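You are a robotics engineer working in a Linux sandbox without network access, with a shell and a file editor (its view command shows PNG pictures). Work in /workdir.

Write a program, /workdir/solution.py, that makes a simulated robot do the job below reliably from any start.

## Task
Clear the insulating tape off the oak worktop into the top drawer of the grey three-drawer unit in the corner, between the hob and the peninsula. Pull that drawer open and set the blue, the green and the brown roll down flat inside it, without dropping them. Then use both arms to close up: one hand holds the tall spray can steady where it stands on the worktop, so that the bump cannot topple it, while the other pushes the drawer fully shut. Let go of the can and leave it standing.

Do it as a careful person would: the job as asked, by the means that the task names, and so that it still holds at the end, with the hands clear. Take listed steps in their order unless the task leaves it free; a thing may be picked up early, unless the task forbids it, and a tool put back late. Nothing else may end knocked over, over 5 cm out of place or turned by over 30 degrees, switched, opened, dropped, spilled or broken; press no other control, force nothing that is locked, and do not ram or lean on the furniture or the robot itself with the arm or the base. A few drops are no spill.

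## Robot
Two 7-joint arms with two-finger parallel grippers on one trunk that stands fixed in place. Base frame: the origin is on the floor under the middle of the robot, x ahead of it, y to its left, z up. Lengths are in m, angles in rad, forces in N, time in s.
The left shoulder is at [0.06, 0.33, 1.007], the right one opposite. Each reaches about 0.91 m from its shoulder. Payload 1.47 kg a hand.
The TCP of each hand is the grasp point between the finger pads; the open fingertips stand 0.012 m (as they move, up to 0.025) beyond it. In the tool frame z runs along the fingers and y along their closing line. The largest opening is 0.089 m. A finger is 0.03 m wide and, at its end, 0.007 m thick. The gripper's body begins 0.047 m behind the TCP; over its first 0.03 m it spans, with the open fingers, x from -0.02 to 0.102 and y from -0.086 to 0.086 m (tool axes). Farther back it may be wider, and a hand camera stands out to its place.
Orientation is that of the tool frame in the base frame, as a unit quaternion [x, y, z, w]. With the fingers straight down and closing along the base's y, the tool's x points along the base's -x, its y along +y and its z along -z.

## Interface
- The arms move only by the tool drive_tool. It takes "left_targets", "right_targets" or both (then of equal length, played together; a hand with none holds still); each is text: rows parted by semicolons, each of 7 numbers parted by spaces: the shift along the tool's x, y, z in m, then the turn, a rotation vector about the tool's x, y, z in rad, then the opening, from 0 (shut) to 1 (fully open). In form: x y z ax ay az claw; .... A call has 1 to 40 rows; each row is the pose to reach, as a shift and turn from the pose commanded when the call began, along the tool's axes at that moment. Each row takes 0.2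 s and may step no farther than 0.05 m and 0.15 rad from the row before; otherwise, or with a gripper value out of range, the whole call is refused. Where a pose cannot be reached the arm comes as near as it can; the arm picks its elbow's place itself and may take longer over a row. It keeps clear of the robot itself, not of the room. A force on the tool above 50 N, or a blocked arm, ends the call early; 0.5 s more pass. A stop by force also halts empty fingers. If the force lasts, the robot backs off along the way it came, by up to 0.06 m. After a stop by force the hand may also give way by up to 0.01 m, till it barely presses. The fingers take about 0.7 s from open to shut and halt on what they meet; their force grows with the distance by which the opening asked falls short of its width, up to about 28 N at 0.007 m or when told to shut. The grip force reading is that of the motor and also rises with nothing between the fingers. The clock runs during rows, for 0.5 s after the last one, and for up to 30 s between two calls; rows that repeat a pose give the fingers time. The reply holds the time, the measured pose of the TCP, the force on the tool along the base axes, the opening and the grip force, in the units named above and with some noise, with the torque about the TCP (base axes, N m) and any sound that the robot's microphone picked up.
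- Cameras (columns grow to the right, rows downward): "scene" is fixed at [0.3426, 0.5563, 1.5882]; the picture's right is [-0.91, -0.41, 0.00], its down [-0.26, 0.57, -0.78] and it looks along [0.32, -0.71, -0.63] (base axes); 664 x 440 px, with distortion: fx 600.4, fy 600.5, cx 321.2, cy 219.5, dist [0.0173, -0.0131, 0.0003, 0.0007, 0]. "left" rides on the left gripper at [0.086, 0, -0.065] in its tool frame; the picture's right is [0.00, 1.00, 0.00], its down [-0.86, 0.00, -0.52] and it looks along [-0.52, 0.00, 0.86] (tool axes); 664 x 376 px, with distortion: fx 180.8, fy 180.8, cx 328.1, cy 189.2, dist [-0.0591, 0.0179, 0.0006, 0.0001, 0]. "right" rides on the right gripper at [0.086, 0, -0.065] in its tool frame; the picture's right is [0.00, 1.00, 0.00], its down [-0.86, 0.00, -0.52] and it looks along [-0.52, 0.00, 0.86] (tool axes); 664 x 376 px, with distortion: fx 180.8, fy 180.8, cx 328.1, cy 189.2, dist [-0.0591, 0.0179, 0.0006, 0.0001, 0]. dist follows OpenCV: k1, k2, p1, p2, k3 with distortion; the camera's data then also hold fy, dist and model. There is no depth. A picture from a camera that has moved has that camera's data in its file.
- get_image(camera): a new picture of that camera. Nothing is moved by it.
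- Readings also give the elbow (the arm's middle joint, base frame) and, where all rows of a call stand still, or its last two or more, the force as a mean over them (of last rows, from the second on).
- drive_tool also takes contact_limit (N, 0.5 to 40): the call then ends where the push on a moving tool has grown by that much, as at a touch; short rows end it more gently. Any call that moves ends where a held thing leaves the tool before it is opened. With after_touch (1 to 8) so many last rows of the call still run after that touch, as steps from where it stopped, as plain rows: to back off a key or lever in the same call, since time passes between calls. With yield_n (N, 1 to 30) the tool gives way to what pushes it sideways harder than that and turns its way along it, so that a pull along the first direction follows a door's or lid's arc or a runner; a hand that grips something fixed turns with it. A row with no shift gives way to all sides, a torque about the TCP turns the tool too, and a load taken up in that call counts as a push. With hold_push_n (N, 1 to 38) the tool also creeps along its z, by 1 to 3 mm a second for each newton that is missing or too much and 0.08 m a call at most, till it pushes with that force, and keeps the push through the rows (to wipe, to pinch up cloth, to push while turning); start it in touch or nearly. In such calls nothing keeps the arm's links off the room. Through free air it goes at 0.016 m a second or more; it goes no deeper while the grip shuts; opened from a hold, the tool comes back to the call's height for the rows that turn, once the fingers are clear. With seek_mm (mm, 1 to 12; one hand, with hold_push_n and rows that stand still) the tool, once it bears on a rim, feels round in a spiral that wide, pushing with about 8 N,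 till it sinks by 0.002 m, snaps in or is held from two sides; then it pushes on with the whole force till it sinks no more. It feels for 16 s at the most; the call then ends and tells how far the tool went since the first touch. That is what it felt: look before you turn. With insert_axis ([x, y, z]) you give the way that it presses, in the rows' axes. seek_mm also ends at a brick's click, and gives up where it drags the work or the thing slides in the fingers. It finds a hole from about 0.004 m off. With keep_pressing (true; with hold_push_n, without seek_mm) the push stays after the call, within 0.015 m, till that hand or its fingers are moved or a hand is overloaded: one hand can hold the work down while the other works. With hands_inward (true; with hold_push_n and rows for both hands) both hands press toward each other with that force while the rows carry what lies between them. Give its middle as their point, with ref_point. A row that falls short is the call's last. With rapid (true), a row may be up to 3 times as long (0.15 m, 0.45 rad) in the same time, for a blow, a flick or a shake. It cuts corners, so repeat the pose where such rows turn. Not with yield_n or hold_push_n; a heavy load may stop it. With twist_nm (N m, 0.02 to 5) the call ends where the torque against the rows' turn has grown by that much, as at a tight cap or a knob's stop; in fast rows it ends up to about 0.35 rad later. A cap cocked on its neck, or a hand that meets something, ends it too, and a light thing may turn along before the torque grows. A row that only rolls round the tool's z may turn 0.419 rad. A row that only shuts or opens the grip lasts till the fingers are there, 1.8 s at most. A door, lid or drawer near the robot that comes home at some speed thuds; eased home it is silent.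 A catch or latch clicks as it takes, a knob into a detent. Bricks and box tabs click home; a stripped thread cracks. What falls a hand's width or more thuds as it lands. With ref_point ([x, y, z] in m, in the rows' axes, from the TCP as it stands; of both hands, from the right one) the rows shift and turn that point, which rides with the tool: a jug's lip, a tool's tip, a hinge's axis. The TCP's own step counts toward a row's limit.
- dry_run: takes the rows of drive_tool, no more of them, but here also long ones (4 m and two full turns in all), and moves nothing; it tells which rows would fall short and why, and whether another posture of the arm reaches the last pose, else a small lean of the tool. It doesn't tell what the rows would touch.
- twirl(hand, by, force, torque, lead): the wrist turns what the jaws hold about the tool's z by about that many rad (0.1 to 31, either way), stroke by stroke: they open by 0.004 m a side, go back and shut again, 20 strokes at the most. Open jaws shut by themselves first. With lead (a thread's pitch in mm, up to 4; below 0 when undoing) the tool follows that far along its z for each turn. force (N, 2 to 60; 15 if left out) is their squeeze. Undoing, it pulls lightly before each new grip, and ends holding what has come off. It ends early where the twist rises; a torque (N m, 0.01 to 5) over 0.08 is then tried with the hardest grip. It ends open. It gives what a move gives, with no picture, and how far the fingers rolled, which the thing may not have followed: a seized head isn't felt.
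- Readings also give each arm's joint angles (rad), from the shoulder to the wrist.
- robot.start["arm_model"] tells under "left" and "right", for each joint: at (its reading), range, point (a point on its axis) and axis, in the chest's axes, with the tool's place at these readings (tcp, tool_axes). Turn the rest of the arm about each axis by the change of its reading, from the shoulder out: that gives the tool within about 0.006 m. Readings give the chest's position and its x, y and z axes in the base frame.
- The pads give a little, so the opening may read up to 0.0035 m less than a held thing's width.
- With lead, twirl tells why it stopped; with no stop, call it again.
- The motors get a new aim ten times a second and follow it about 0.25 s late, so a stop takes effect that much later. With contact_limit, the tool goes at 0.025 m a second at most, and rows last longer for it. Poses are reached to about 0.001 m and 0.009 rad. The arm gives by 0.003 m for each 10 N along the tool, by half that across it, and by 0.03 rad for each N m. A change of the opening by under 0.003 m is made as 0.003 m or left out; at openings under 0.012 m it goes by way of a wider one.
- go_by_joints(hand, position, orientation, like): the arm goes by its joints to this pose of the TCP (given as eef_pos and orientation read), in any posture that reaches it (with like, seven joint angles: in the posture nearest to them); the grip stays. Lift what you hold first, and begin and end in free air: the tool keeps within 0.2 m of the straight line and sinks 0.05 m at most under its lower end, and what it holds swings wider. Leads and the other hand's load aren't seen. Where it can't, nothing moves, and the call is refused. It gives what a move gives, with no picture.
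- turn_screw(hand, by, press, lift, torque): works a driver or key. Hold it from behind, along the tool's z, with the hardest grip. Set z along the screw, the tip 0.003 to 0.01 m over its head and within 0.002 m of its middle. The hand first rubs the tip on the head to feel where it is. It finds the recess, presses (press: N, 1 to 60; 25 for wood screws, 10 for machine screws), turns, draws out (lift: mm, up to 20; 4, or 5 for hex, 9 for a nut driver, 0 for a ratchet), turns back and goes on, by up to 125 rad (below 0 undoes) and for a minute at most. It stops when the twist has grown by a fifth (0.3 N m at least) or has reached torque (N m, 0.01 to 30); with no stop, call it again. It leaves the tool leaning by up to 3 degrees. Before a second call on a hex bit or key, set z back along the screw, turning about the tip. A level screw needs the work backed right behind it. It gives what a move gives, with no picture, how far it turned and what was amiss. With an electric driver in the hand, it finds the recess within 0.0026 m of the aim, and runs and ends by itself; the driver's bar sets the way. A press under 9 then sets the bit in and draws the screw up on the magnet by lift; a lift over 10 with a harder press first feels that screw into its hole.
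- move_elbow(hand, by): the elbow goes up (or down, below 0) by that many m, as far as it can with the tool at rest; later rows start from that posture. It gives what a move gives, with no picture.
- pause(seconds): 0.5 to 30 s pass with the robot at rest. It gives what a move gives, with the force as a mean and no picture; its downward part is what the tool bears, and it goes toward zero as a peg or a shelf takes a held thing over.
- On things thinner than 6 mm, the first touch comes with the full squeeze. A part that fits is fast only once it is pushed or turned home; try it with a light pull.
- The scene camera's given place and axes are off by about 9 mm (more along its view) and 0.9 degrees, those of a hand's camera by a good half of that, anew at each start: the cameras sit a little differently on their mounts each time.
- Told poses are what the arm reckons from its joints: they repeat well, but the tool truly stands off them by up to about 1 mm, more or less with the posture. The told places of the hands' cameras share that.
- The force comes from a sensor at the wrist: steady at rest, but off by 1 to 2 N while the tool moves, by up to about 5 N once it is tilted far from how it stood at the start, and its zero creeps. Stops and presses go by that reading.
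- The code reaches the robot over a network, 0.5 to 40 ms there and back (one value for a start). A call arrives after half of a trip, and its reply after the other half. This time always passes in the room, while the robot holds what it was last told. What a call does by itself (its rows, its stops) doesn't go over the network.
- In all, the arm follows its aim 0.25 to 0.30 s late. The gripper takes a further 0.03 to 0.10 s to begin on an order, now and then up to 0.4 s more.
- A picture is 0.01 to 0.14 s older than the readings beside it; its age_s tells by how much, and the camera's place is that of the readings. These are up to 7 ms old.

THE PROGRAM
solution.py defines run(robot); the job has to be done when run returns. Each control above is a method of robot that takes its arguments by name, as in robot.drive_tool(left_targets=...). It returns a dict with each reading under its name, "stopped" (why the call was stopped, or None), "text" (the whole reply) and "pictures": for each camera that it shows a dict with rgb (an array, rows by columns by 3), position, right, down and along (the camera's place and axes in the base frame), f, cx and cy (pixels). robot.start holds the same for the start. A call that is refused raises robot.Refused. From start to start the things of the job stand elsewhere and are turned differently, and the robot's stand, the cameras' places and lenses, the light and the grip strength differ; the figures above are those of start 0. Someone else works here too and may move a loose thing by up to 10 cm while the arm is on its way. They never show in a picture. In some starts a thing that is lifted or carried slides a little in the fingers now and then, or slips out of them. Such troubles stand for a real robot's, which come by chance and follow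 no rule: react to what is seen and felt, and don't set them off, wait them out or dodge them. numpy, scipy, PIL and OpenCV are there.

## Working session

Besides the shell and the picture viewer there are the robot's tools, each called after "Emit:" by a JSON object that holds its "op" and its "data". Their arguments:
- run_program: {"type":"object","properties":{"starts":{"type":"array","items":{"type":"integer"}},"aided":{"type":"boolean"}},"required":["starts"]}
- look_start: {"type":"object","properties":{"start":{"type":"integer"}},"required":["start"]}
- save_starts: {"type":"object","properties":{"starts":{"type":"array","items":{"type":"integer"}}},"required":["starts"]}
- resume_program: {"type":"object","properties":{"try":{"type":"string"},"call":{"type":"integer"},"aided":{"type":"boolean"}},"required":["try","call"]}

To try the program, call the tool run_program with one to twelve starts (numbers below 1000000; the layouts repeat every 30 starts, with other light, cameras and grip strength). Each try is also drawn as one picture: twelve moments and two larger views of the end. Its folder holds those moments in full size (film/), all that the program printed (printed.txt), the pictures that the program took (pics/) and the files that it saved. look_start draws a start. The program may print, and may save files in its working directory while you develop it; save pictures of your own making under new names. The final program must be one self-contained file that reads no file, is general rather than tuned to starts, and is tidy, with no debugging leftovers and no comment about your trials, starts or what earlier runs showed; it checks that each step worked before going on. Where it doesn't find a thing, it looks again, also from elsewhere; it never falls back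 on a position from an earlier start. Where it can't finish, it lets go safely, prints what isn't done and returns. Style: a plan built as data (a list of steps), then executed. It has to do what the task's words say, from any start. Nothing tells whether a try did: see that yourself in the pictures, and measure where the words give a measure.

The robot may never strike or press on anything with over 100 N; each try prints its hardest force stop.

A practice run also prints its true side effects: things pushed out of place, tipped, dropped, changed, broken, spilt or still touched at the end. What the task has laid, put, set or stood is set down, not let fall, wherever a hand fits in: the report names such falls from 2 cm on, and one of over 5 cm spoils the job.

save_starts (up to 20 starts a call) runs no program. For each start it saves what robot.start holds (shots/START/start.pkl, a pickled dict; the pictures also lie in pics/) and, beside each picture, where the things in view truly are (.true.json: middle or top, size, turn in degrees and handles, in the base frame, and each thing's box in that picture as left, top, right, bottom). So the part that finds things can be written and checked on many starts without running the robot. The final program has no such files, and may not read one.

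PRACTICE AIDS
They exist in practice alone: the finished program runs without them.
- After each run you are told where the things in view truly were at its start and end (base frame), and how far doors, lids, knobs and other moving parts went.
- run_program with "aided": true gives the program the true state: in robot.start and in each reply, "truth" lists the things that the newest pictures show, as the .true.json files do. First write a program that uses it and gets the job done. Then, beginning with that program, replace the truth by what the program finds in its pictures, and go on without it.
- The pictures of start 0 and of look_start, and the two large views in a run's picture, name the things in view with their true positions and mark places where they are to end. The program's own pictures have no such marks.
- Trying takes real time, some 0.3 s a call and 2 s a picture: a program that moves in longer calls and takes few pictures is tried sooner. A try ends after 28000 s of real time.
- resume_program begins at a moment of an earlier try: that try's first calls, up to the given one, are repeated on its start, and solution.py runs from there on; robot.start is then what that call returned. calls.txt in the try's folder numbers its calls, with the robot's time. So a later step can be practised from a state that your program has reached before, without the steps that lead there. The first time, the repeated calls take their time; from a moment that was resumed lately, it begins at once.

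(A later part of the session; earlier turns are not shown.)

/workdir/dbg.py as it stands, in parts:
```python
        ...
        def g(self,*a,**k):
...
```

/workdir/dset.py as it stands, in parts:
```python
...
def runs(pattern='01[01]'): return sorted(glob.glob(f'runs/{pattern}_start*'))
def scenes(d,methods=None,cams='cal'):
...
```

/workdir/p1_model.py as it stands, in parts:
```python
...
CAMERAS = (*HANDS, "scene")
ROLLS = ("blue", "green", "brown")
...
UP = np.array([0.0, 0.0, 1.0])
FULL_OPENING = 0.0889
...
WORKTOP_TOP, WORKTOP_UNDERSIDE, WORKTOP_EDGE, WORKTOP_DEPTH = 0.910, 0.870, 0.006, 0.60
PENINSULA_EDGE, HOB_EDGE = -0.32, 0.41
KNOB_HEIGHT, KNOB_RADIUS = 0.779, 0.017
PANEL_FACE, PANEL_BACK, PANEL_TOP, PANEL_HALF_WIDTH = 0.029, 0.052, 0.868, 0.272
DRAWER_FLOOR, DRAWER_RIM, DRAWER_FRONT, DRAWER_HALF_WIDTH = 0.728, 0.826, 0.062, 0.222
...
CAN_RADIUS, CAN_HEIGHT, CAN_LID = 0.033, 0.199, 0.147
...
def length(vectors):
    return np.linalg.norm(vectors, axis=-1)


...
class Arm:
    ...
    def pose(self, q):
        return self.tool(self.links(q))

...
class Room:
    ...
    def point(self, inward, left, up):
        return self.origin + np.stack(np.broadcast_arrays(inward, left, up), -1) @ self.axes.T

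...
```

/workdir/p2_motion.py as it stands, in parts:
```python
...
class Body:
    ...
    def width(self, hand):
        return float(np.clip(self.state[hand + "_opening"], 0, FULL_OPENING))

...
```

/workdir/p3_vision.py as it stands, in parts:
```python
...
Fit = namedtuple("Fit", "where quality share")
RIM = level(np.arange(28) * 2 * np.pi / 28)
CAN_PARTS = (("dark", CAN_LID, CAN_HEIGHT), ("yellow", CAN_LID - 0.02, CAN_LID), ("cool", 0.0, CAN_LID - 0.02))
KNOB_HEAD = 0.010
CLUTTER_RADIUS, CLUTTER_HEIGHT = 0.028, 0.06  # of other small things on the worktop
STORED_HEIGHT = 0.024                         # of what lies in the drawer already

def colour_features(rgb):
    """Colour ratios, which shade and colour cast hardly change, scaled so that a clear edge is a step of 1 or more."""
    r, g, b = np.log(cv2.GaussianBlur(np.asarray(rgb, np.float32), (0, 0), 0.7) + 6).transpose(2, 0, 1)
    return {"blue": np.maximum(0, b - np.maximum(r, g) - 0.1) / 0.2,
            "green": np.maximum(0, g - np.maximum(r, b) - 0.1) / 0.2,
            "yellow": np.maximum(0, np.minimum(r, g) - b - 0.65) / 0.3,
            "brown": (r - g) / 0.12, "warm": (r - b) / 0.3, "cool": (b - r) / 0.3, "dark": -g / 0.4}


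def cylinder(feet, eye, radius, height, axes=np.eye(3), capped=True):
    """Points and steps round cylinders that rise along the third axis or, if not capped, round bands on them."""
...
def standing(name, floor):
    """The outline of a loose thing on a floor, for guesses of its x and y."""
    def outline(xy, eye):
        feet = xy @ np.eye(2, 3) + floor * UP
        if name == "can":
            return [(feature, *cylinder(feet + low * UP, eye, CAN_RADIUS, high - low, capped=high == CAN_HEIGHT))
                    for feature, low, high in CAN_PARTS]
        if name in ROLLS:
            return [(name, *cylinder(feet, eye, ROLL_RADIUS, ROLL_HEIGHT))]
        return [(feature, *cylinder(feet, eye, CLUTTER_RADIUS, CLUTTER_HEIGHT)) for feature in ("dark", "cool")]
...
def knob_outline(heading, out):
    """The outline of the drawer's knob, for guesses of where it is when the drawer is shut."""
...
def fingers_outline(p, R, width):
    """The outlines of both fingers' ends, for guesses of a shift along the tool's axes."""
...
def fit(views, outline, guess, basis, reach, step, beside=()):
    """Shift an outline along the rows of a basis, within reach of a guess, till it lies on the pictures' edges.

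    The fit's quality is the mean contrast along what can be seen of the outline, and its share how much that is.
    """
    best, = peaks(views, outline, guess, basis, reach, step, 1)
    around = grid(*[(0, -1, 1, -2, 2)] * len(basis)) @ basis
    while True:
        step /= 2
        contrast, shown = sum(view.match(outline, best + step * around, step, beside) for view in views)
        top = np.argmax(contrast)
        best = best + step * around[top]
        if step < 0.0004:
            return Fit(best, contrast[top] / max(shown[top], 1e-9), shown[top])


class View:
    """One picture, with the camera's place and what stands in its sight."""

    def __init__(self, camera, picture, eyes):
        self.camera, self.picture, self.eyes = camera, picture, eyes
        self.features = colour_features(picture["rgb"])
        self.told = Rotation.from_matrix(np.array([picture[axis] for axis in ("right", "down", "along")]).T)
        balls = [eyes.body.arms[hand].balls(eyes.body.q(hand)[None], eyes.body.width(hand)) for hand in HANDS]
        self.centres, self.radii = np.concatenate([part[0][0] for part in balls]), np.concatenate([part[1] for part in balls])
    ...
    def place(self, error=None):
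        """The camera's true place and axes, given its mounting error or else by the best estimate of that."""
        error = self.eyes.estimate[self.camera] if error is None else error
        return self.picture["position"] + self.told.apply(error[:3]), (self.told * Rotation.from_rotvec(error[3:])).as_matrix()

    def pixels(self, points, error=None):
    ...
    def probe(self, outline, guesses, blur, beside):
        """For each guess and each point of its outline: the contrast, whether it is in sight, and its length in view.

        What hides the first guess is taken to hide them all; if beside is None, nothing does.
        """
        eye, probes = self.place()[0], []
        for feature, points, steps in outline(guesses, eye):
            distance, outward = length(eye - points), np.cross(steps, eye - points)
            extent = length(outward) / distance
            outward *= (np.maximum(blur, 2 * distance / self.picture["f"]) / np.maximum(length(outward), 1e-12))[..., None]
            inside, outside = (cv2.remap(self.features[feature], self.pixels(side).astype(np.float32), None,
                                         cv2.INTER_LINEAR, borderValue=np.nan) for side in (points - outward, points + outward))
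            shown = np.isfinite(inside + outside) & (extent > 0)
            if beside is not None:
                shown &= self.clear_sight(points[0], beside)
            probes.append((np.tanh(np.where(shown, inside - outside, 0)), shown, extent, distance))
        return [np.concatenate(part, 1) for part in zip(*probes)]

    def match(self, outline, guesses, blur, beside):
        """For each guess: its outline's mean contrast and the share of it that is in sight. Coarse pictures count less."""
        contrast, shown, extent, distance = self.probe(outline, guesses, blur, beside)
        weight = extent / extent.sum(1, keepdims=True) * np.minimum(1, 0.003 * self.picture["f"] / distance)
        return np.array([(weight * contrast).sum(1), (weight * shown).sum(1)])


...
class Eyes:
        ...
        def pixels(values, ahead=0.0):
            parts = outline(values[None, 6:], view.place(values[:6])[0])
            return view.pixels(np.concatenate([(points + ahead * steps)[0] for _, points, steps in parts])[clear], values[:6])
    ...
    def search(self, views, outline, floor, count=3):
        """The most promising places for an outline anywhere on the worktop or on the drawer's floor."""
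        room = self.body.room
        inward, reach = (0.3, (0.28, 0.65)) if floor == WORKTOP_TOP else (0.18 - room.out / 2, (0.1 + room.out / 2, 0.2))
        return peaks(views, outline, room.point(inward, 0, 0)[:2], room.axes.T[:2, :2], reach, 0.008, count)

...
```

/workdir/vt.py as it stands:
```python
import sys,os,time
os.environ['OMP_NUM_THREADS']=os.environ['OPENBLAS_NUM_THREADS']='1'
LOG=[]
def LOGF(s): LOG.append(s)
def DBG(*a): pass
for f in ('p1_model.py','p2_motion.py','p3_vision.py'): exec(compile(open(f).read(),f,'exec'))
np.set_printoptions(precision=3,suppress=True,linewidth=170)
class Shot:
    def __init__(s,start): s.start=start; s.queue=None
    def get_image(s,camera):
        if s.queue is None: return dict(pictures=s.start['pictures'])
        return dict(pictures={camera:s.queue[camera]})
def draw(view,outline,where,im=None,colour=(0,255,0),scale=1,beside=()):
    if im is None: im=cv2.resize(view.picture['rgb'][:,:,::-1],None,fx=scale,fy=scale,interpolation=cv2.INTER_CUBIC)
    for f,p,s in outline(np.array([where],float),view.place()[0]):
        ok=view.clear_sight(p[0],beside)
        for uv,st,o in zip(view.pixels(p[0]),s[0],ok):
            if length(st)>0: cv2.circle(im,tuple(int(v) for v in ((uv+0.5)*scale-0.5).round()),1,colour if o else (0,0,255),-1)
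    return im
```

```bash
cd /workdir && python - <<'E'
s=open('p3_vision.py').read()
old=s[s.index("    while True:\n        step /= 2"):s.index("class View:")]
new='''    while step > 0.0004:
        step /= 2
        best = best + step * around[np.argmax(sum(view.match(outline, best + step * around, step, beside)[0] for view in views))]
    (contrast,), (shown,) = sum(view.match(outline, best[None], EDGE_WIDTH, beside) for view in views)
    return Fit(best, contrast / max(shown, 1e-9), shown)


'''
s=s.replace(old,new).replace("KNOB_HEAD = 0.010\n","KNOB_HEAD = 0.010\nEDGE_WIDTH = 0.003  # how far to either side of an outline its contrast is judged\n")
s=s.replace("weight = extent / extent.sum(1, keepdims=True) *","weight = extent / (1e-9 + extent.sum(1, keepdims=True)) *")
open('p3_vision.py','w').write(s)
E
cat > cal.py <<'E'
from dset import *
from scipy.optimize import least_squares
for d in (sys.argv[1:] or runs()):
    obs={c:[] for c in CAMERAS};last={}
    for k,c,e,views,T in scenes(d,('look','see_drawer','map_drawer')):
        for v in views:
            for n in ROLLS:
                if n not in T: continue
                C=np.array(T[n]['centre']);floor=WORKTOP_TOP if C[2]>0.8 else DRAWER_FLOOR
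                if abs(C[2]-floor-0.0095)>0.002 or (floor<0.8 and c['out']<0.1): continue
                key=np.r_[v.picture['position'],C]
                if (v.camera,n) in last and np.abs(last[v.camera,n]-key).max()<0.002: continue
                f=fit([v],standing(n,floor),C[:2],np.eye(2),0.018,0.003,(n,));dist=length(C-v.picture['position'])
                if f.quality>0.7 and f.share>0.85*min(1,0.003*v.picture['f']/dist):
                    last[v.camera,n]=key;obs[v.camera].append((v,np.r_[C[:2],floor+0.0095],v.pixels(np.r_[f.where,floor+0.0095]),np.hypot(0.4,0.0007*v.picture['f']/dist),dist))
    err={}
    for cam,O in obs.items():
        prior=(1.0 if cam=='scene' else 0.6)*np.array([0.005,0.005,0.008,0.01,0.01,0.01])
        res=lambda x:np.concatenate([(v.pixels(C,x)-uv)/s for v,C,uv,s,_ in O]+[x/prior])
        r=least_squares(res,np.zeros(6),x_scale=prior,loss='soft_l1');err[cam]=r.x;sd=np.sqrt(np.diag(np.linalg.inv(r.jac.T@r.jac)))
        print(d[9:],cam[0],len(O),(1e3*r.x).round(1),'sd',(1e3*sd).round(1),'rms',round(res(r.x)[:-6].std(),2) if O else '')
    pickle.dump(err,open(f'v/cam_{d[5:]}.pkl','wb'))
E
time python cal.py
```

```text
start32 l 16 [-0.6  6.6 -2.4  1.7 -7.4  1. ] sd [0.6 0.7 1.  2.1 1.8 1.9] rms 1.18
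start32 r 4 [-0.4 -0.2 -1.1  0.1 -1.2 -1.3] sd [2.7 2.5 2.  2.5 2.9 3.6] rms 1.16
start32 s 5 [ -3.5  -1.9 -14.2  12.3  -7.1  -1.9] sd [5.6 4.8 2.6 4.3 4.9 2.7] rms 0.37
start35 l 10 [-2.7  0.4 -1.1 -4.3  2.7 -6.1] sd [0.7 0.7 0.8 1.5 1.7 2.4] rms 0.55
start35 r 15 [-1.6 -0.2 10.9 -0.8 -6.7 -1.4] sd [0.7 0.7 1.1 1.8 1.7 2.3] rms 1.12
start35 s 6 [ 0.5  0.9 -3.2  1.1  4.7 -5.9] sd [4.4 4.6 3.8 3.3 3.  3.4] rms 0.88
start36 l 20 [ 5.2 -4.9  6.8 -6.3 -6.6 -5.2] sd [0.5 0.7 0.8 1.8 1.6 2.4] rms 0.86
start36 r 7 [ 0.4  1.5  9.  -7.3  2.4 11.9] sd [2.5 3.1 1.3 2.9 2.8 4.2] rms 1.34
start36 s 7 [ 0.6  3.2  3.9 -7.5  5.8 -4.8] sd [4.5 5.3 1.9 4.9 4.2 2.3] rms 0.41
start40 l 13 [-1.   3.9 -9.2 11.2 10.2  0.6] sd [0.7 0.6 0.6 1.3 1.2 2. ] rms 0.7
start40 r 16 [-1.1  2.9 -0.8  0.   1.2 -6.8] sd [0.6 0.7 1.  1.5 1.7 2.1] rms 0.78
start40 s 5 [ -2.3  -1.2   0.7   5.  -14.5 -15.2] sd [4.9 4.3 3.2 4.3 4.7 3.8] rms 0.9
start46 l 16 [ 0.   2.4 -2.   2.8 -8.1  4.3] sd [0.6 0.6 0.9 2.  2.1 2.9] rms 0.75
start46 r 6 [ 0.6  1.2  8.  -2.2  2.4  0.7] sd [2.7 2.5 1.4 2.5 2.8 3.2] rms 0.59
start46 s 5 [  1.9  -0.1 -15.6  -1.3  20.6 -18.5] sd [4.8 4.1 2.4 3.8 4.4 2.6] rms 0.22
start47 l 10 [ -1.1   0.8   4.1  -1.8   0.6 -11. ] sd [2.3 2.1 1.7 2.8 2.8 2.9] rms 0.63
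start47 r 21 [-3.6  6.1 12.8  1.  -7.6  1.4] sd [0.5 0.5 0.8 1.4 1.6 1.8] rms 0.99
start47 s 4 [  1.5   2.1   1.1 -11.4   4.3  -2.6] sd [4.7 5.2 2.4 4.8 4.5 3. ] rms 0.17
start52 l 20 [ 10.    1.6  -0.6  -1.6 -10.4   6.5] sd [0.4 0.4 0.6 1.1 1.3 2.1] rms 0.83
start52 r 19 [-1.2 -0.7  3.3  1.8 -9.6 -1.6] sd [0.7 0.7 1.  1.7 1.4 1.9] rms 1.05
start52 s 7 [ -6.    1.4  16.  -17.3  -5.6  -7.4] sd [3.5 3.1 2.  3.2 3.3 2.4] rms 0.45
start53 l 17 [-0.4  0.4 -6.2 11.9 -1.7  0.4] sd [0.9 0.8 0.7 1.4 1.6 1.7] rms 3.38
start53 r 18 [ 0.1 -8.1 -2.9  2.  -2.2  2.3] sd [0.7 0.8 0.9 1.5 1.5 1.8] rms 0.77
start53 s 5 [-1.8  3.5 -3.  -1.3 -2.5 -9.8] sd [4.1 4.4 2.5 4.3 3.9 2.7] rms 0.42
start54 l 24 [ -1.5   0.5  -4.6 -14.7  11.   -2.9] sd [0.4 0.4 0.5 1.4 1.3 1.7] rms 0.69
start54 r 8 [ 0.6  0.8 -1.4 -9.9  2.9  0.5] sd [2.8 2.8 1.8 2.5 2.8 3.2] rms 0.92
start54 s 5 [-0.2  1.  -1.  -2.2  4.8 -6.6] sd [4.4 4.2 2.8 3.8 4.  2.8] rms 0.59
start56 l 6 [ 0.4 -0.2 -3.5  5.4 10.  -7.5] sd [2.3 2.7 2.7 3.  2.8 3.9] rms 0.61
start56 r 18 [-1.  -0.2 16.1  6.7 -5.7 -8.8] sd [0.6 0.6 1.  1.8 1.8 2.3] rms 0.95
start56 s 5 [-0.6  2.5  3.6 -3.9  7.  -4.2] sd [4.5 4.6 2.5 4.2 4.1 2.4] rms 0.38
start32 l 19 [-1.   6.9 -2.3  1.8 -8.4  2.7] sd [0.7 0.6 0.6 1.6 1.7 2. ] rms 0.95
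start32 r 4 [-0.6 -0.3 -1.7  0.7 -1.6 -0.3] sd [2.8 2.5 1.9 2.5 2.9 3.5] rms 1.38
start32 s 6 [ -2.5  -6.3 -14.1   8.   -8.   -1. ] sd [5.  6.6 2.5 5.6 4.3 2.6] rms 0.43
real	0m22.720s
user	0m22.148s
sys	0m0.424s
```

```bash
cd /workdir && cat > t_fin.py <<'E'
from dset import *
GOOD={'32':'l','35':'lr','36':'l','40':'lr','46':'l','47':'r','52':'lr','53':'lr','54':'l','56':'r'}
tiles=[]
for d in runs('010'):
    F={}
    for k,c,e,views,T in scenes(d,('look','see_drawer','map_drawer','see_knob')):
        for v in views:
            if v.camera[0] in GOOD[d[-2:]] and e.body.width(v.camera)>FULL_OPENING-0.002:
                o=fingers_outline(*e.body.pose(v.camera),FULL_OPENING);f=fit([v],o,np.zeros(3),np.eye(3),(0.012,0.012,0.018),0.003,None)
                F.setdefault(v.camera,[]).append((f,v,o))
    for cam,L in F.items():
        q=np.array([f.quality for f,*_ in L]);W=np.array([f.where for f,*_ in L])*1e3;g=q>0.9
        print(d[9:],cam[0],len(L),g.sum(),'first',g.argmax(),W[g].mean(0).round(1),W[g].std(0).round(1),'loose',W[q>0.6].std(0).round(1))
        f,v,o=L[q.argmax()];im=cv2.resize((255*(v.picture['rgb'][:,:,::-1]/255)**0.55).astype(np.uint8),None,fx=4,fy=4,interpolation=cv2.INTER_CUBIC)
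        for _,p,s in o(np.zeros((1,3)),None):
            for uv in v.pixels(p[0]): cv2.circle(im,tuple(int(x) for x in ((uv+0.5)*4-0.5).round()),1,(0,255,0),-1)
        u=int(v.picture['cx']*4);w=int(v.picture['cy']*4)
        tiles.append(np.hstack([im[w+110:w+410,u-450:u-230],im[w+110:w+410,u+230:u+450]]))
cv2.imwrite('v/a.png',np.vstack([np.hstack(tiles[k:k+4]) for k in (0,4,8)]))
E
python t_fin.py
```

```text
start32 l 23 6 first 6 [-0.4 -0.2 -3.6] [0.8 0.5 4.9] loose [1.  0.6 3. ]
start35 l 27 2 first 6 [-2.1 -0.8  0.4] [0.2 0.  0. ] loose [3.8 2.2 8.6]
start35 r 18 8 first 0 [-2.  -0.5  0.7] [0.4 0.4 0.2] loose [3.4 2.4 5.8]
start36 l 24 8 first 0 [-0.9  0.6 -0. ] [0.5 0.6 0.4] loose [4.9 2.7 4.4]
start40 l 26 2 first 6 [-0.6  0.9 -0.6] [0.6 0.2 0.6] loose [4.9 3.1 5.9]
start40 r 18 11 first 0 [-2.5  0.3 -1.2] [0.5 0.3 0.5] loose [0.9 0.5 1.2]
start46 l 24 14 first 0 [-0.7 -0.1 -2.1] [0.4 0.3 0.4] loose [4.  1.5 2.4]
start47 r 16 10 first 0 [-2.   0.3  0. ] [0.5 0.2 0.5] loose [1.6 1.2 1.7]
start52 l 28 4 first 6 [-1.3  0.4 -0.7] [0.4 0.3 0.7] loose [2.8 1.3 3.7]
start52 r 21 15 first 0 [ 0.7  1.  -1. ] [0.6 0.2 0.5] loose [0.6 0.3 0.5]
start53 l 24 5 first 18 [-1.   0.2 -1.4] [0.2 0.2 0.1] loose [4.6 2.9 9.5]
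start53 r 18 8 first 0 [ 0.8 -0.8 -2.2] [0.3 0.4 0.4] loose [2.4 1.4 1.7]
start54 l 24 9 first 0 [-0.  -0.6 -2. ] [0.3 0.6 0.3] loose [6.5 3.5 6.7]
start56 r 18 10 first 0 [-0.9 -0.3 -0.2] [0.4 0.5 0.3] loose [1.  0.6 0.7]
```

View /workdir/v/a.png

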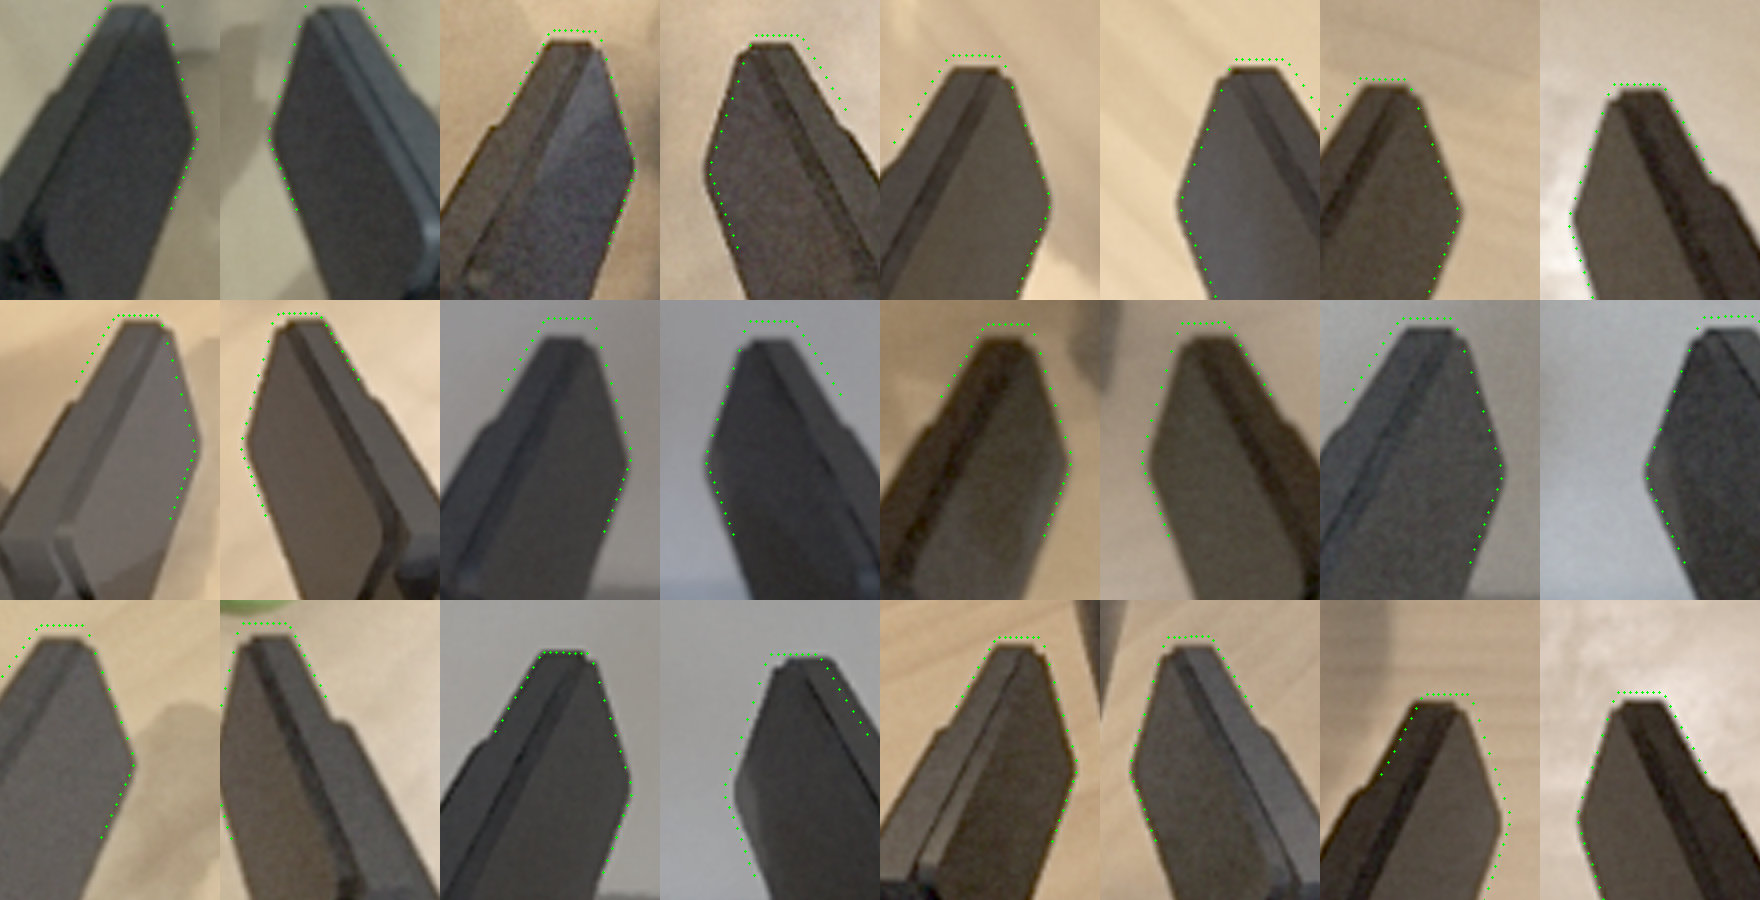

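```bash
cd /workdir && cat >> dset.py <<'E'
def tile(v,o,where,size=300,beside=(),label='',pad=0.8,blur=0.003,gamma=0.7):
    pts=np.concatenate([p[0] for f,p,s in o(np.array([where]),v.place()[0])]);uv=v.pixels(pts)
    lo,hi=uv.min(0),uv.max(0);c=(lo+hi)/2;r=max(hi-lo)*pad;sc=size/(2*r)
    M=np.array([[sc,0,-sc*(c[0]-r)],[0,sc,-sc*(c[1]-r)]]);im=cv2.warpAffine((255*(v.picture['rgb'][:,:,::-1]/255)**gamma).astype(np.uint8),M,(size,size),flags=cv2.INTER_CUBIC)
    con,sh,ex=v.probe(o,np.array([where]),blur,beside)[:3]
    for u,k,s,e in zip(uv@M[:,:2].T+M[:,2],con[0],sh[0],ex[0]):
        if e>0: cv2.circle(im,(int(round(u[0])),int(round(u[1]))),1,(255,0,0) if not s else (0,255,0) if k>0.5 else (0,0,255),-1)
    cv2.putText(im,label,(2,12),0,0.42,(255,255,0),1);return im
def save(ims,cols=6,name='v/a.png'):
    ims=list(ims)
    while len(ims)%cols: ims.append(ims[0]*0)
    cv2.imwrite(name,np.vstack([np.hstack(ims[k:k+cols]) for k in range(0,len(ims),cols)]))
GOOD={'32':'l','35':'lr','36':'l','40':'lr','46':'l','47':'r','52':'lr','53':'lr','54':'l','56':'r'}
E
cat > t_knob.py <<'E'
from dset import *
ims=[]
for d in runs('010'):
    for k,c,e,views,T in scenes(d,('see_knob','see_drawer')):
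        room=e.body.room
        for v in views:
            if v.camera[0] in GOOD[d[-2:]]:
                out=T['drawer']['now'] if 'drawer' in T else room.out
                K=room.point(-out,0,KNOB_HEIGHT);dist=length(K-v.picture['position']);uv=v.pixels(K)
                if dist<0.3 and 0<uv[0]<664 and 0<uv[1]<376: ims.append(tile(v,knob_outline(room.heading,out),room.origin,beside=('knob','panel'),pad=1.3,label=f'{d[-2:]} {k} {dist:.2f}',gamma=0.5))
print(len(ims));save(ims[:18])
E
python t_knob.py
```

```text
24
```

View /workdir/v/a.png

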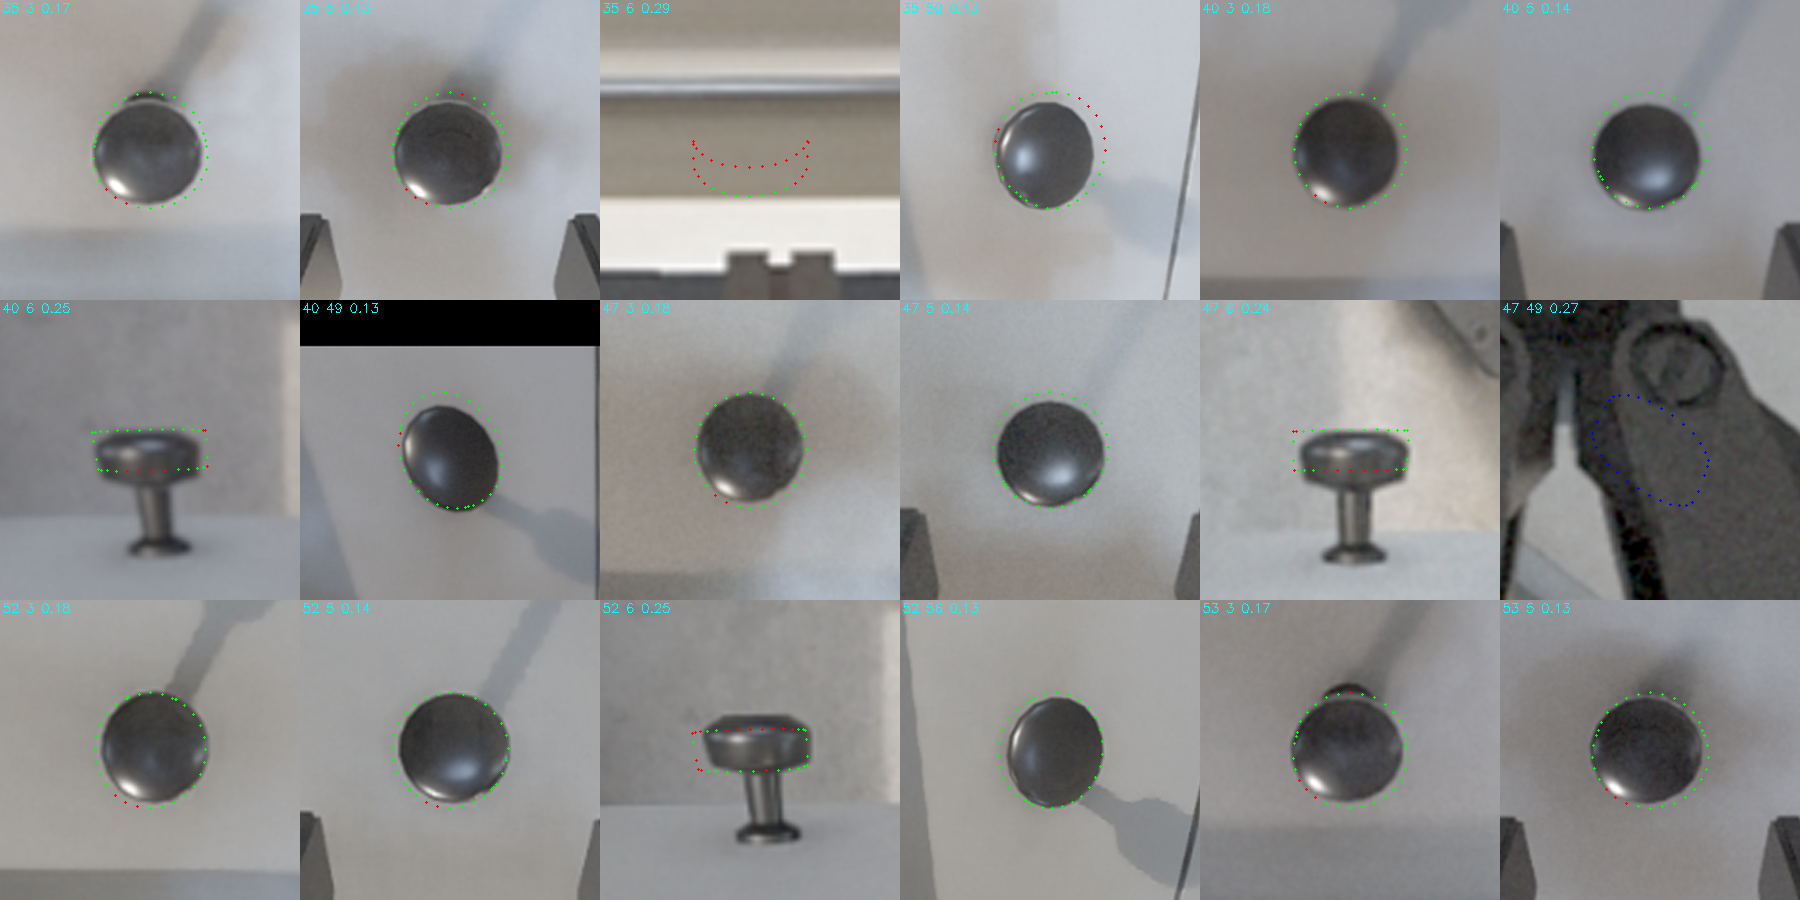

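```bash
cd /workdir && cat > t_can2.py <<'E'
from dset import *
rng=np.random.default_rng(int(sys.argv[1]));ims=[]
for d in runs('010'):
    L=[]
    for k,c,e,views,T in scenes(d,('look','see_drawer')):
        if 'can' not in T: continue
        xy=np.array(T['can']['centre'][:2]);o=standing('can',WORKTOP_TOP)
        for v in views:
            if v.camera[0] in GOOD[d[-2:]]+'s':
                (q,),(s,)=v.match(o,xy[None],0.003,('can',));dist=length(np.r_[xy,1]-v.picture['position'])
                if s>0.6*min(1,0.003*v.picture['f']/dist): L.append((v.camera=='scene',len(views)==1,tile(v,o,xy,beside=('can',),pad=0.58,label=f'{d[-2:]} {k} {v.camera[0]} {dist:.2f} q{q/s:.2f}',gamma=0.6)))
    for sel in((False,False),(False,True),(True,False)):
        X=[x[2] for x in L if x[:2]==sel]
        if X and (not sel[0] or rng.random()<0.5): ims.append(X[rng.integers(len(X))])
save(ims[:24])
E
python t_can2.py 0
```

```text
(no output)
```

View /workdir/v/a.png

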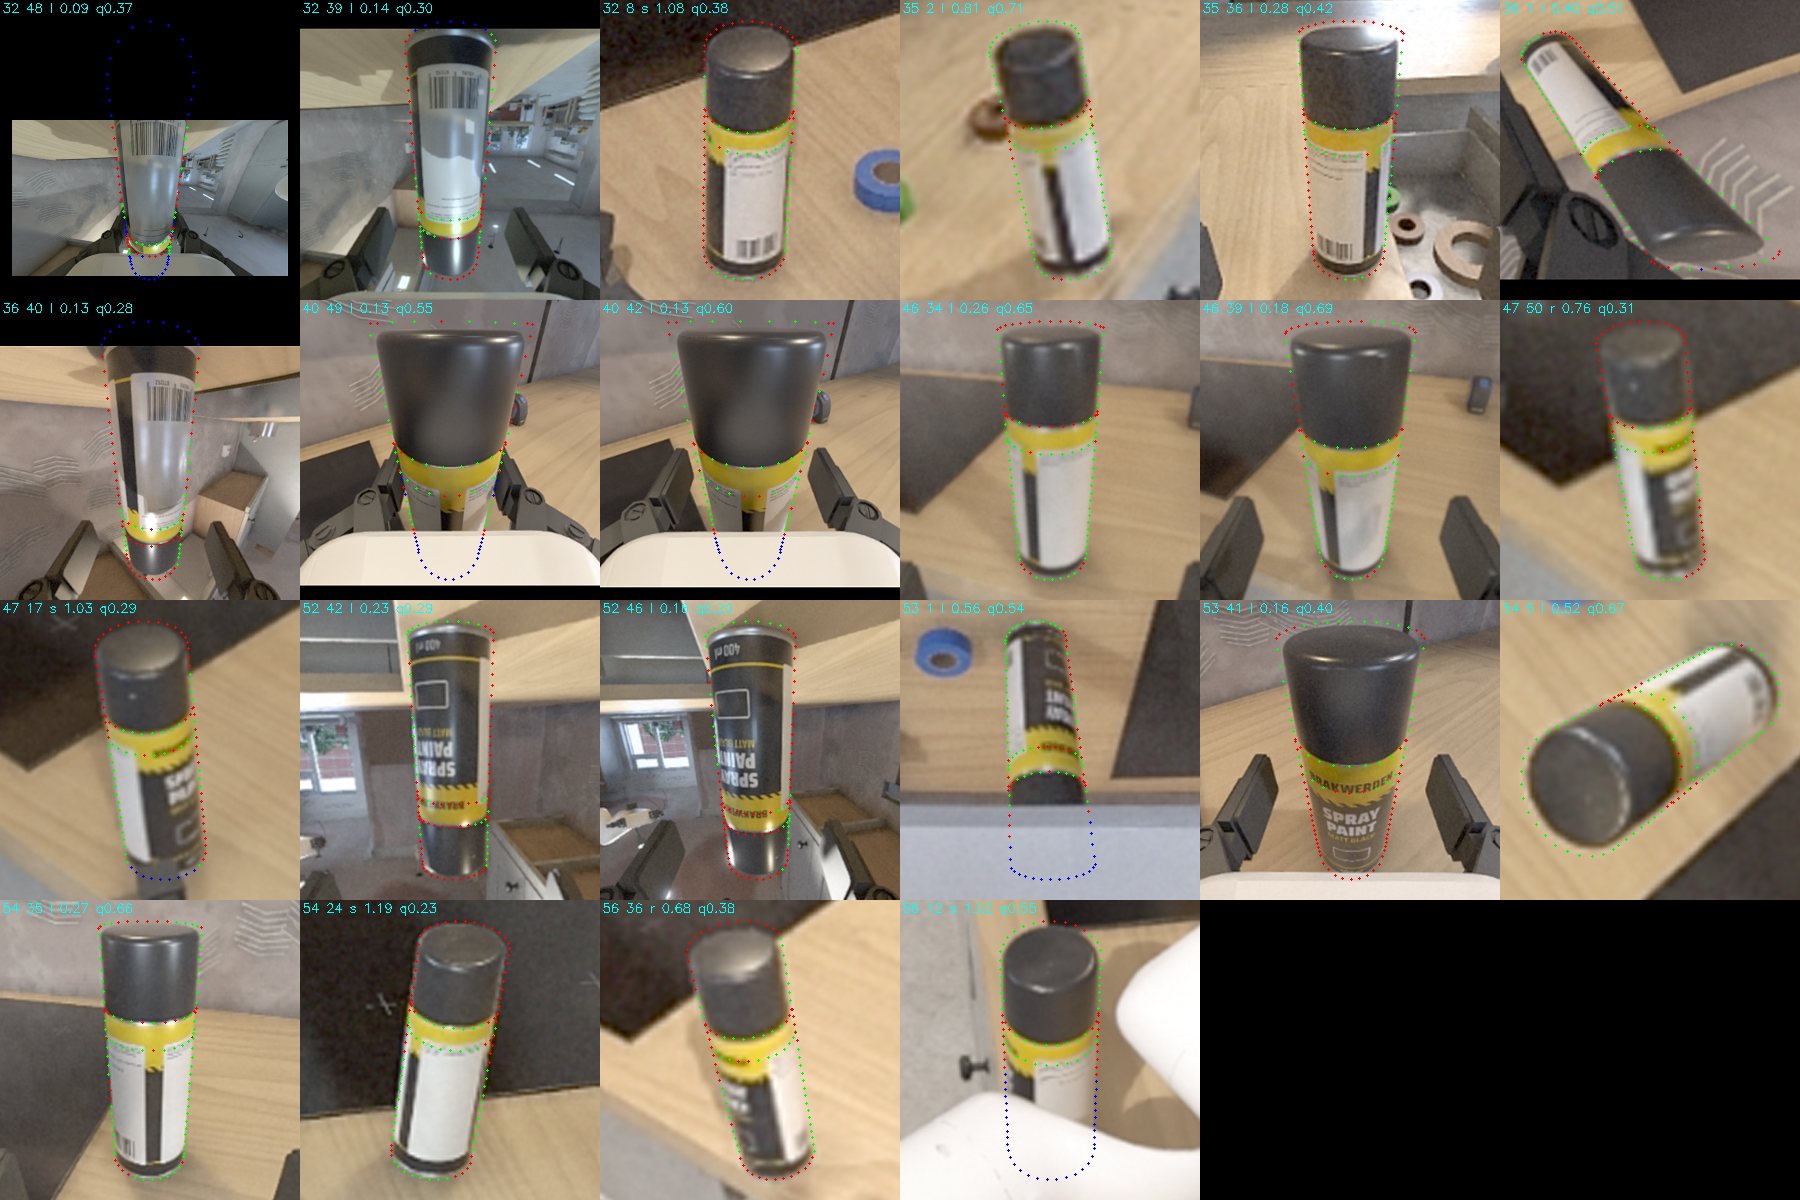

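```bash
cd /workdir && cp p3_vision.py old/p3_vision_a.py && python - <<'E'
s=open('p3_vision.py').read()
def rep(a,b):
    global s
    assert s.count(a)==1,(s.count(a),a); s=s.replace(a,b)
rep('''CAN_PARTS = (("dark", CAN_LID, CAN_HEIGHT), ("yellow", CAN_LID - 0.02, CAN_LID), ("cool", 0.0, CAN_LID - 0.02))
''','''CAN_BAND = 0.022  # the yellow band under the lid
''')
rep('''    r, g, b = np.log(cv2.GaussianBlur(np.asarray(rgb, np.float32), (0, 0), 0.7) + 6).transpose(2, 0, 1)
''','''    logs = np.log(cv2.GaussianBlur(np.asarray(rgb, np.float32), (0, 0), 0.7) + 6)
    r, g, b = logs.transpose(2, 0, 1)
''')
rep('''"cool": (b - r) / 0.3, "dark": -g / 0.4}''','''"cool": (b - r) / 0.3, "dark": -g / 0.4, "any": logs / 0.6}''')
rep('''            return [(feature, *cylinder(feet + low * UP, eye, CAN_RADIUS, high - low, capped=high == CAN_HEIGHT))
                    for feature, low, high in CAN_PARTS]
''','''            points, steps = cylinder(feet + (CAN_LID - CAN_BAND) * UP, eye, CAN_RADIUS, CAN_BAND, capped=False)
            return [("any", *cylinder(feet, eye, CAN_RADIUS, CAN_HEIGHT - 0.004)),
                    ("any", points[:, len(RIM):], steps[:, len(RIM):]),
                    ("yellow", points[:, len(RIM):], 4 * steps[:, len(RIM):])]
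''')
rep('''            outward *= (np.maximum(blur, 2 * distance / self.picture["f"]) / np.maximum(length(outward), 1e-12))[..., None]
''','''            offset = np.maximum(0.008 if feature == "yellow" else blur, np.maximum(blur, 2 * distance / self.picture["f"]))
            outward *= (offset / np.maximum(length(outward), 1e-12))[..., None]
''')
rep('''                                         cv2.INTER_LINEAR, borderValue=np.nan) for side in (points - outward, points + outward))
            shown = np.isfinite(inside + outside) & (extent > 0)
''','''                                         cv2.INTER_LINEAR, borderValue=(np.nan,) * 3) for side in (points - outward, points + outward))
            contrast = length(inside - outside) if feature == "any" else inside - outside
            shown = np.isfinite(contrast) & (extent > 0)
''')
rep("np.tanh(np.where(shown, inside - outside, 0))","np.tanh(np.where(shown, contrast, 0))")
rep("KNOB_HEAD = 0.010","KNOB_HEAD = 0.009")
open('p3_vision.py','w').write(s)
E
sed -i 's/KNOB_HEIGHT, KNOB_RADIUS = 0.779, 0.017/KNOB_HEIGHT, KNOB_RADIUS = 0.779, 0.016/' p1_model.py
cat > t_q.py <<'E'
"""t_q.py names [pattern]: single-view fits at the true places, and the best false peaks"""
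from dset import *
from multiprocessing import Pool
names=sys.argv[1].split(',')
def one(d):
    R=[];last={}
    for k,c,e,views,T in scenes(d,('look','see_drawer')):
        room=e.body.room
        for v in views:
            key=np.r_[v.picture['position'],e.body.pose('left')[0]*(v.camera=='scene'),e.body.pose('right')[0]*(v.camera=='scene')]
            if v.camera in last and np.abs(last[v.camera]-key).max()<0.003: continue
            last[v.camera]=key
            for n in names:
                C=np.array(T[n]['centre']) if n in T else None
                if n in T and not(C[2]<0.8 and room.out<0.1):
                    floor=WORKTOP_TOP if C[2]>0.8 else DRAWER_FLOOR;o=standing(n,floor);dist=length(C-v.picture['position']);res=min(1,0.003*v.picture['f']/dist)
                    s0=v.match(o,C[None,:2],0.003,(n,))[1,0]
                    if s0>0.4*res:
                        f=fit([v],o,C[:2]+(0.004,-0.003),np.eye(2),0.048,0.006,(n,))
                        R.append((True,d[9:],k,v.camera,n,floor,dist/v.picture['f'],f.quality,f.share,length(f.where-C[:2]),tile(v,o,f.where,200,(n,),f'{d[-2:]} {k} {v.camera[0]} q{f.quality:.2f} s{f.share:.2f} {1e3*length(f.where-C[:2]):.0f}',0.7),s0/res))
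                if k%2==0 and (C is not None or n!='can'):
                  for floor in [WORKTOP_TOP]+[DRAWER_FLOOR]*bool(n!='can' and room.out>0.1):
                    o=standing(n,floor)
                    for xy in e.search([v],o,floor,3):
                        f=fit([v],o,xy,np.eye(2),0.012,0.006,(n,));P=np.r_[f.where,floor+(0.13 if n=='can' else 0.01)];eye=v.place()[0]
                        if C is not None:
                            ray=(P-eye)/length(P-eye)
                            if length(np.cross(np.r_[C[:2],1.04 if n=='can' else C[2]]-eye,ray))<(0.07 if n=='can' else 0.05): continue
                        if f.share>0.2 and f.quality>0.25: R.append((False,d[9:],k,v.camera,n,floor,length(P-eye)/v.picture['f'],f.quality,f.share,0,tile(v,o,f.where,200,(n,),f'{d[-2:]} {k} {v.camera[0]} {n} q{f.quality:.2f} s{f.share:.2f}',1.0),0))
    return R
R=sum(Pool(2).map(one,runs(*sys.argv[2:])),[]);pickle.dump(R,open('v/q.pkl','wb'))
for n in names:
  for floor in(WORKTOP_TOP,DRAWER_FLOOR):
    for lo,hi in((0,0.0012),(0.0012,0.003),(0.003,1)):
        X=[r for r in R if r[4]==n and r[5]==floor and lo<r[6]<=hi];t=np.array([r[7:10] for r in X if r[0]]);f=np.array([r[7] for r in X if not r[0]]+[0])
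        if len(t): print(n,floor,hi,len(t),'q',np.percentile(t[:,0],[1,5,20,50]).round(2),'err',(1e3*np.percentile(t[:,2],[50,90,99])).round(1),'false',np.sort(f)[::-1][:5].round(2))
t=[r for r in R if r[0] and r[6]<0.004];f=[r for r in R if not r[0] and r[6]<0.004]
save([r[10] for r in sorted(t,key=lambda r:r[7])[:18]+sorted([r for r in t if r[7]>0.45],key=lambda r:-r[9])[:9]+sorted(f,key=lambda r:-r[7])[:18]],9)
E
time python t_q.py can
```

```text
can 0.91 0.0012 61 q [0.49 0.56 0.64 0.71] err [ 4.1  7.9 38.5] false [0.87 0.86 0.85 0.83 0.83]
can 0.91 0.003 228 q [0.42 0.54 0.69 0.74] err [2.  4.4 9.9] false [0.68 0.5  0.43 0.43 0.39]
can 0.91 1 47 q [0.4  0.5  0.57 0.67] err [ 5.5 12.5 22.6] false [0.38 0.38 0.36 0.35 0.35]
real	1m23.232s
user	2m26.357s
sys	0m7.309s
```

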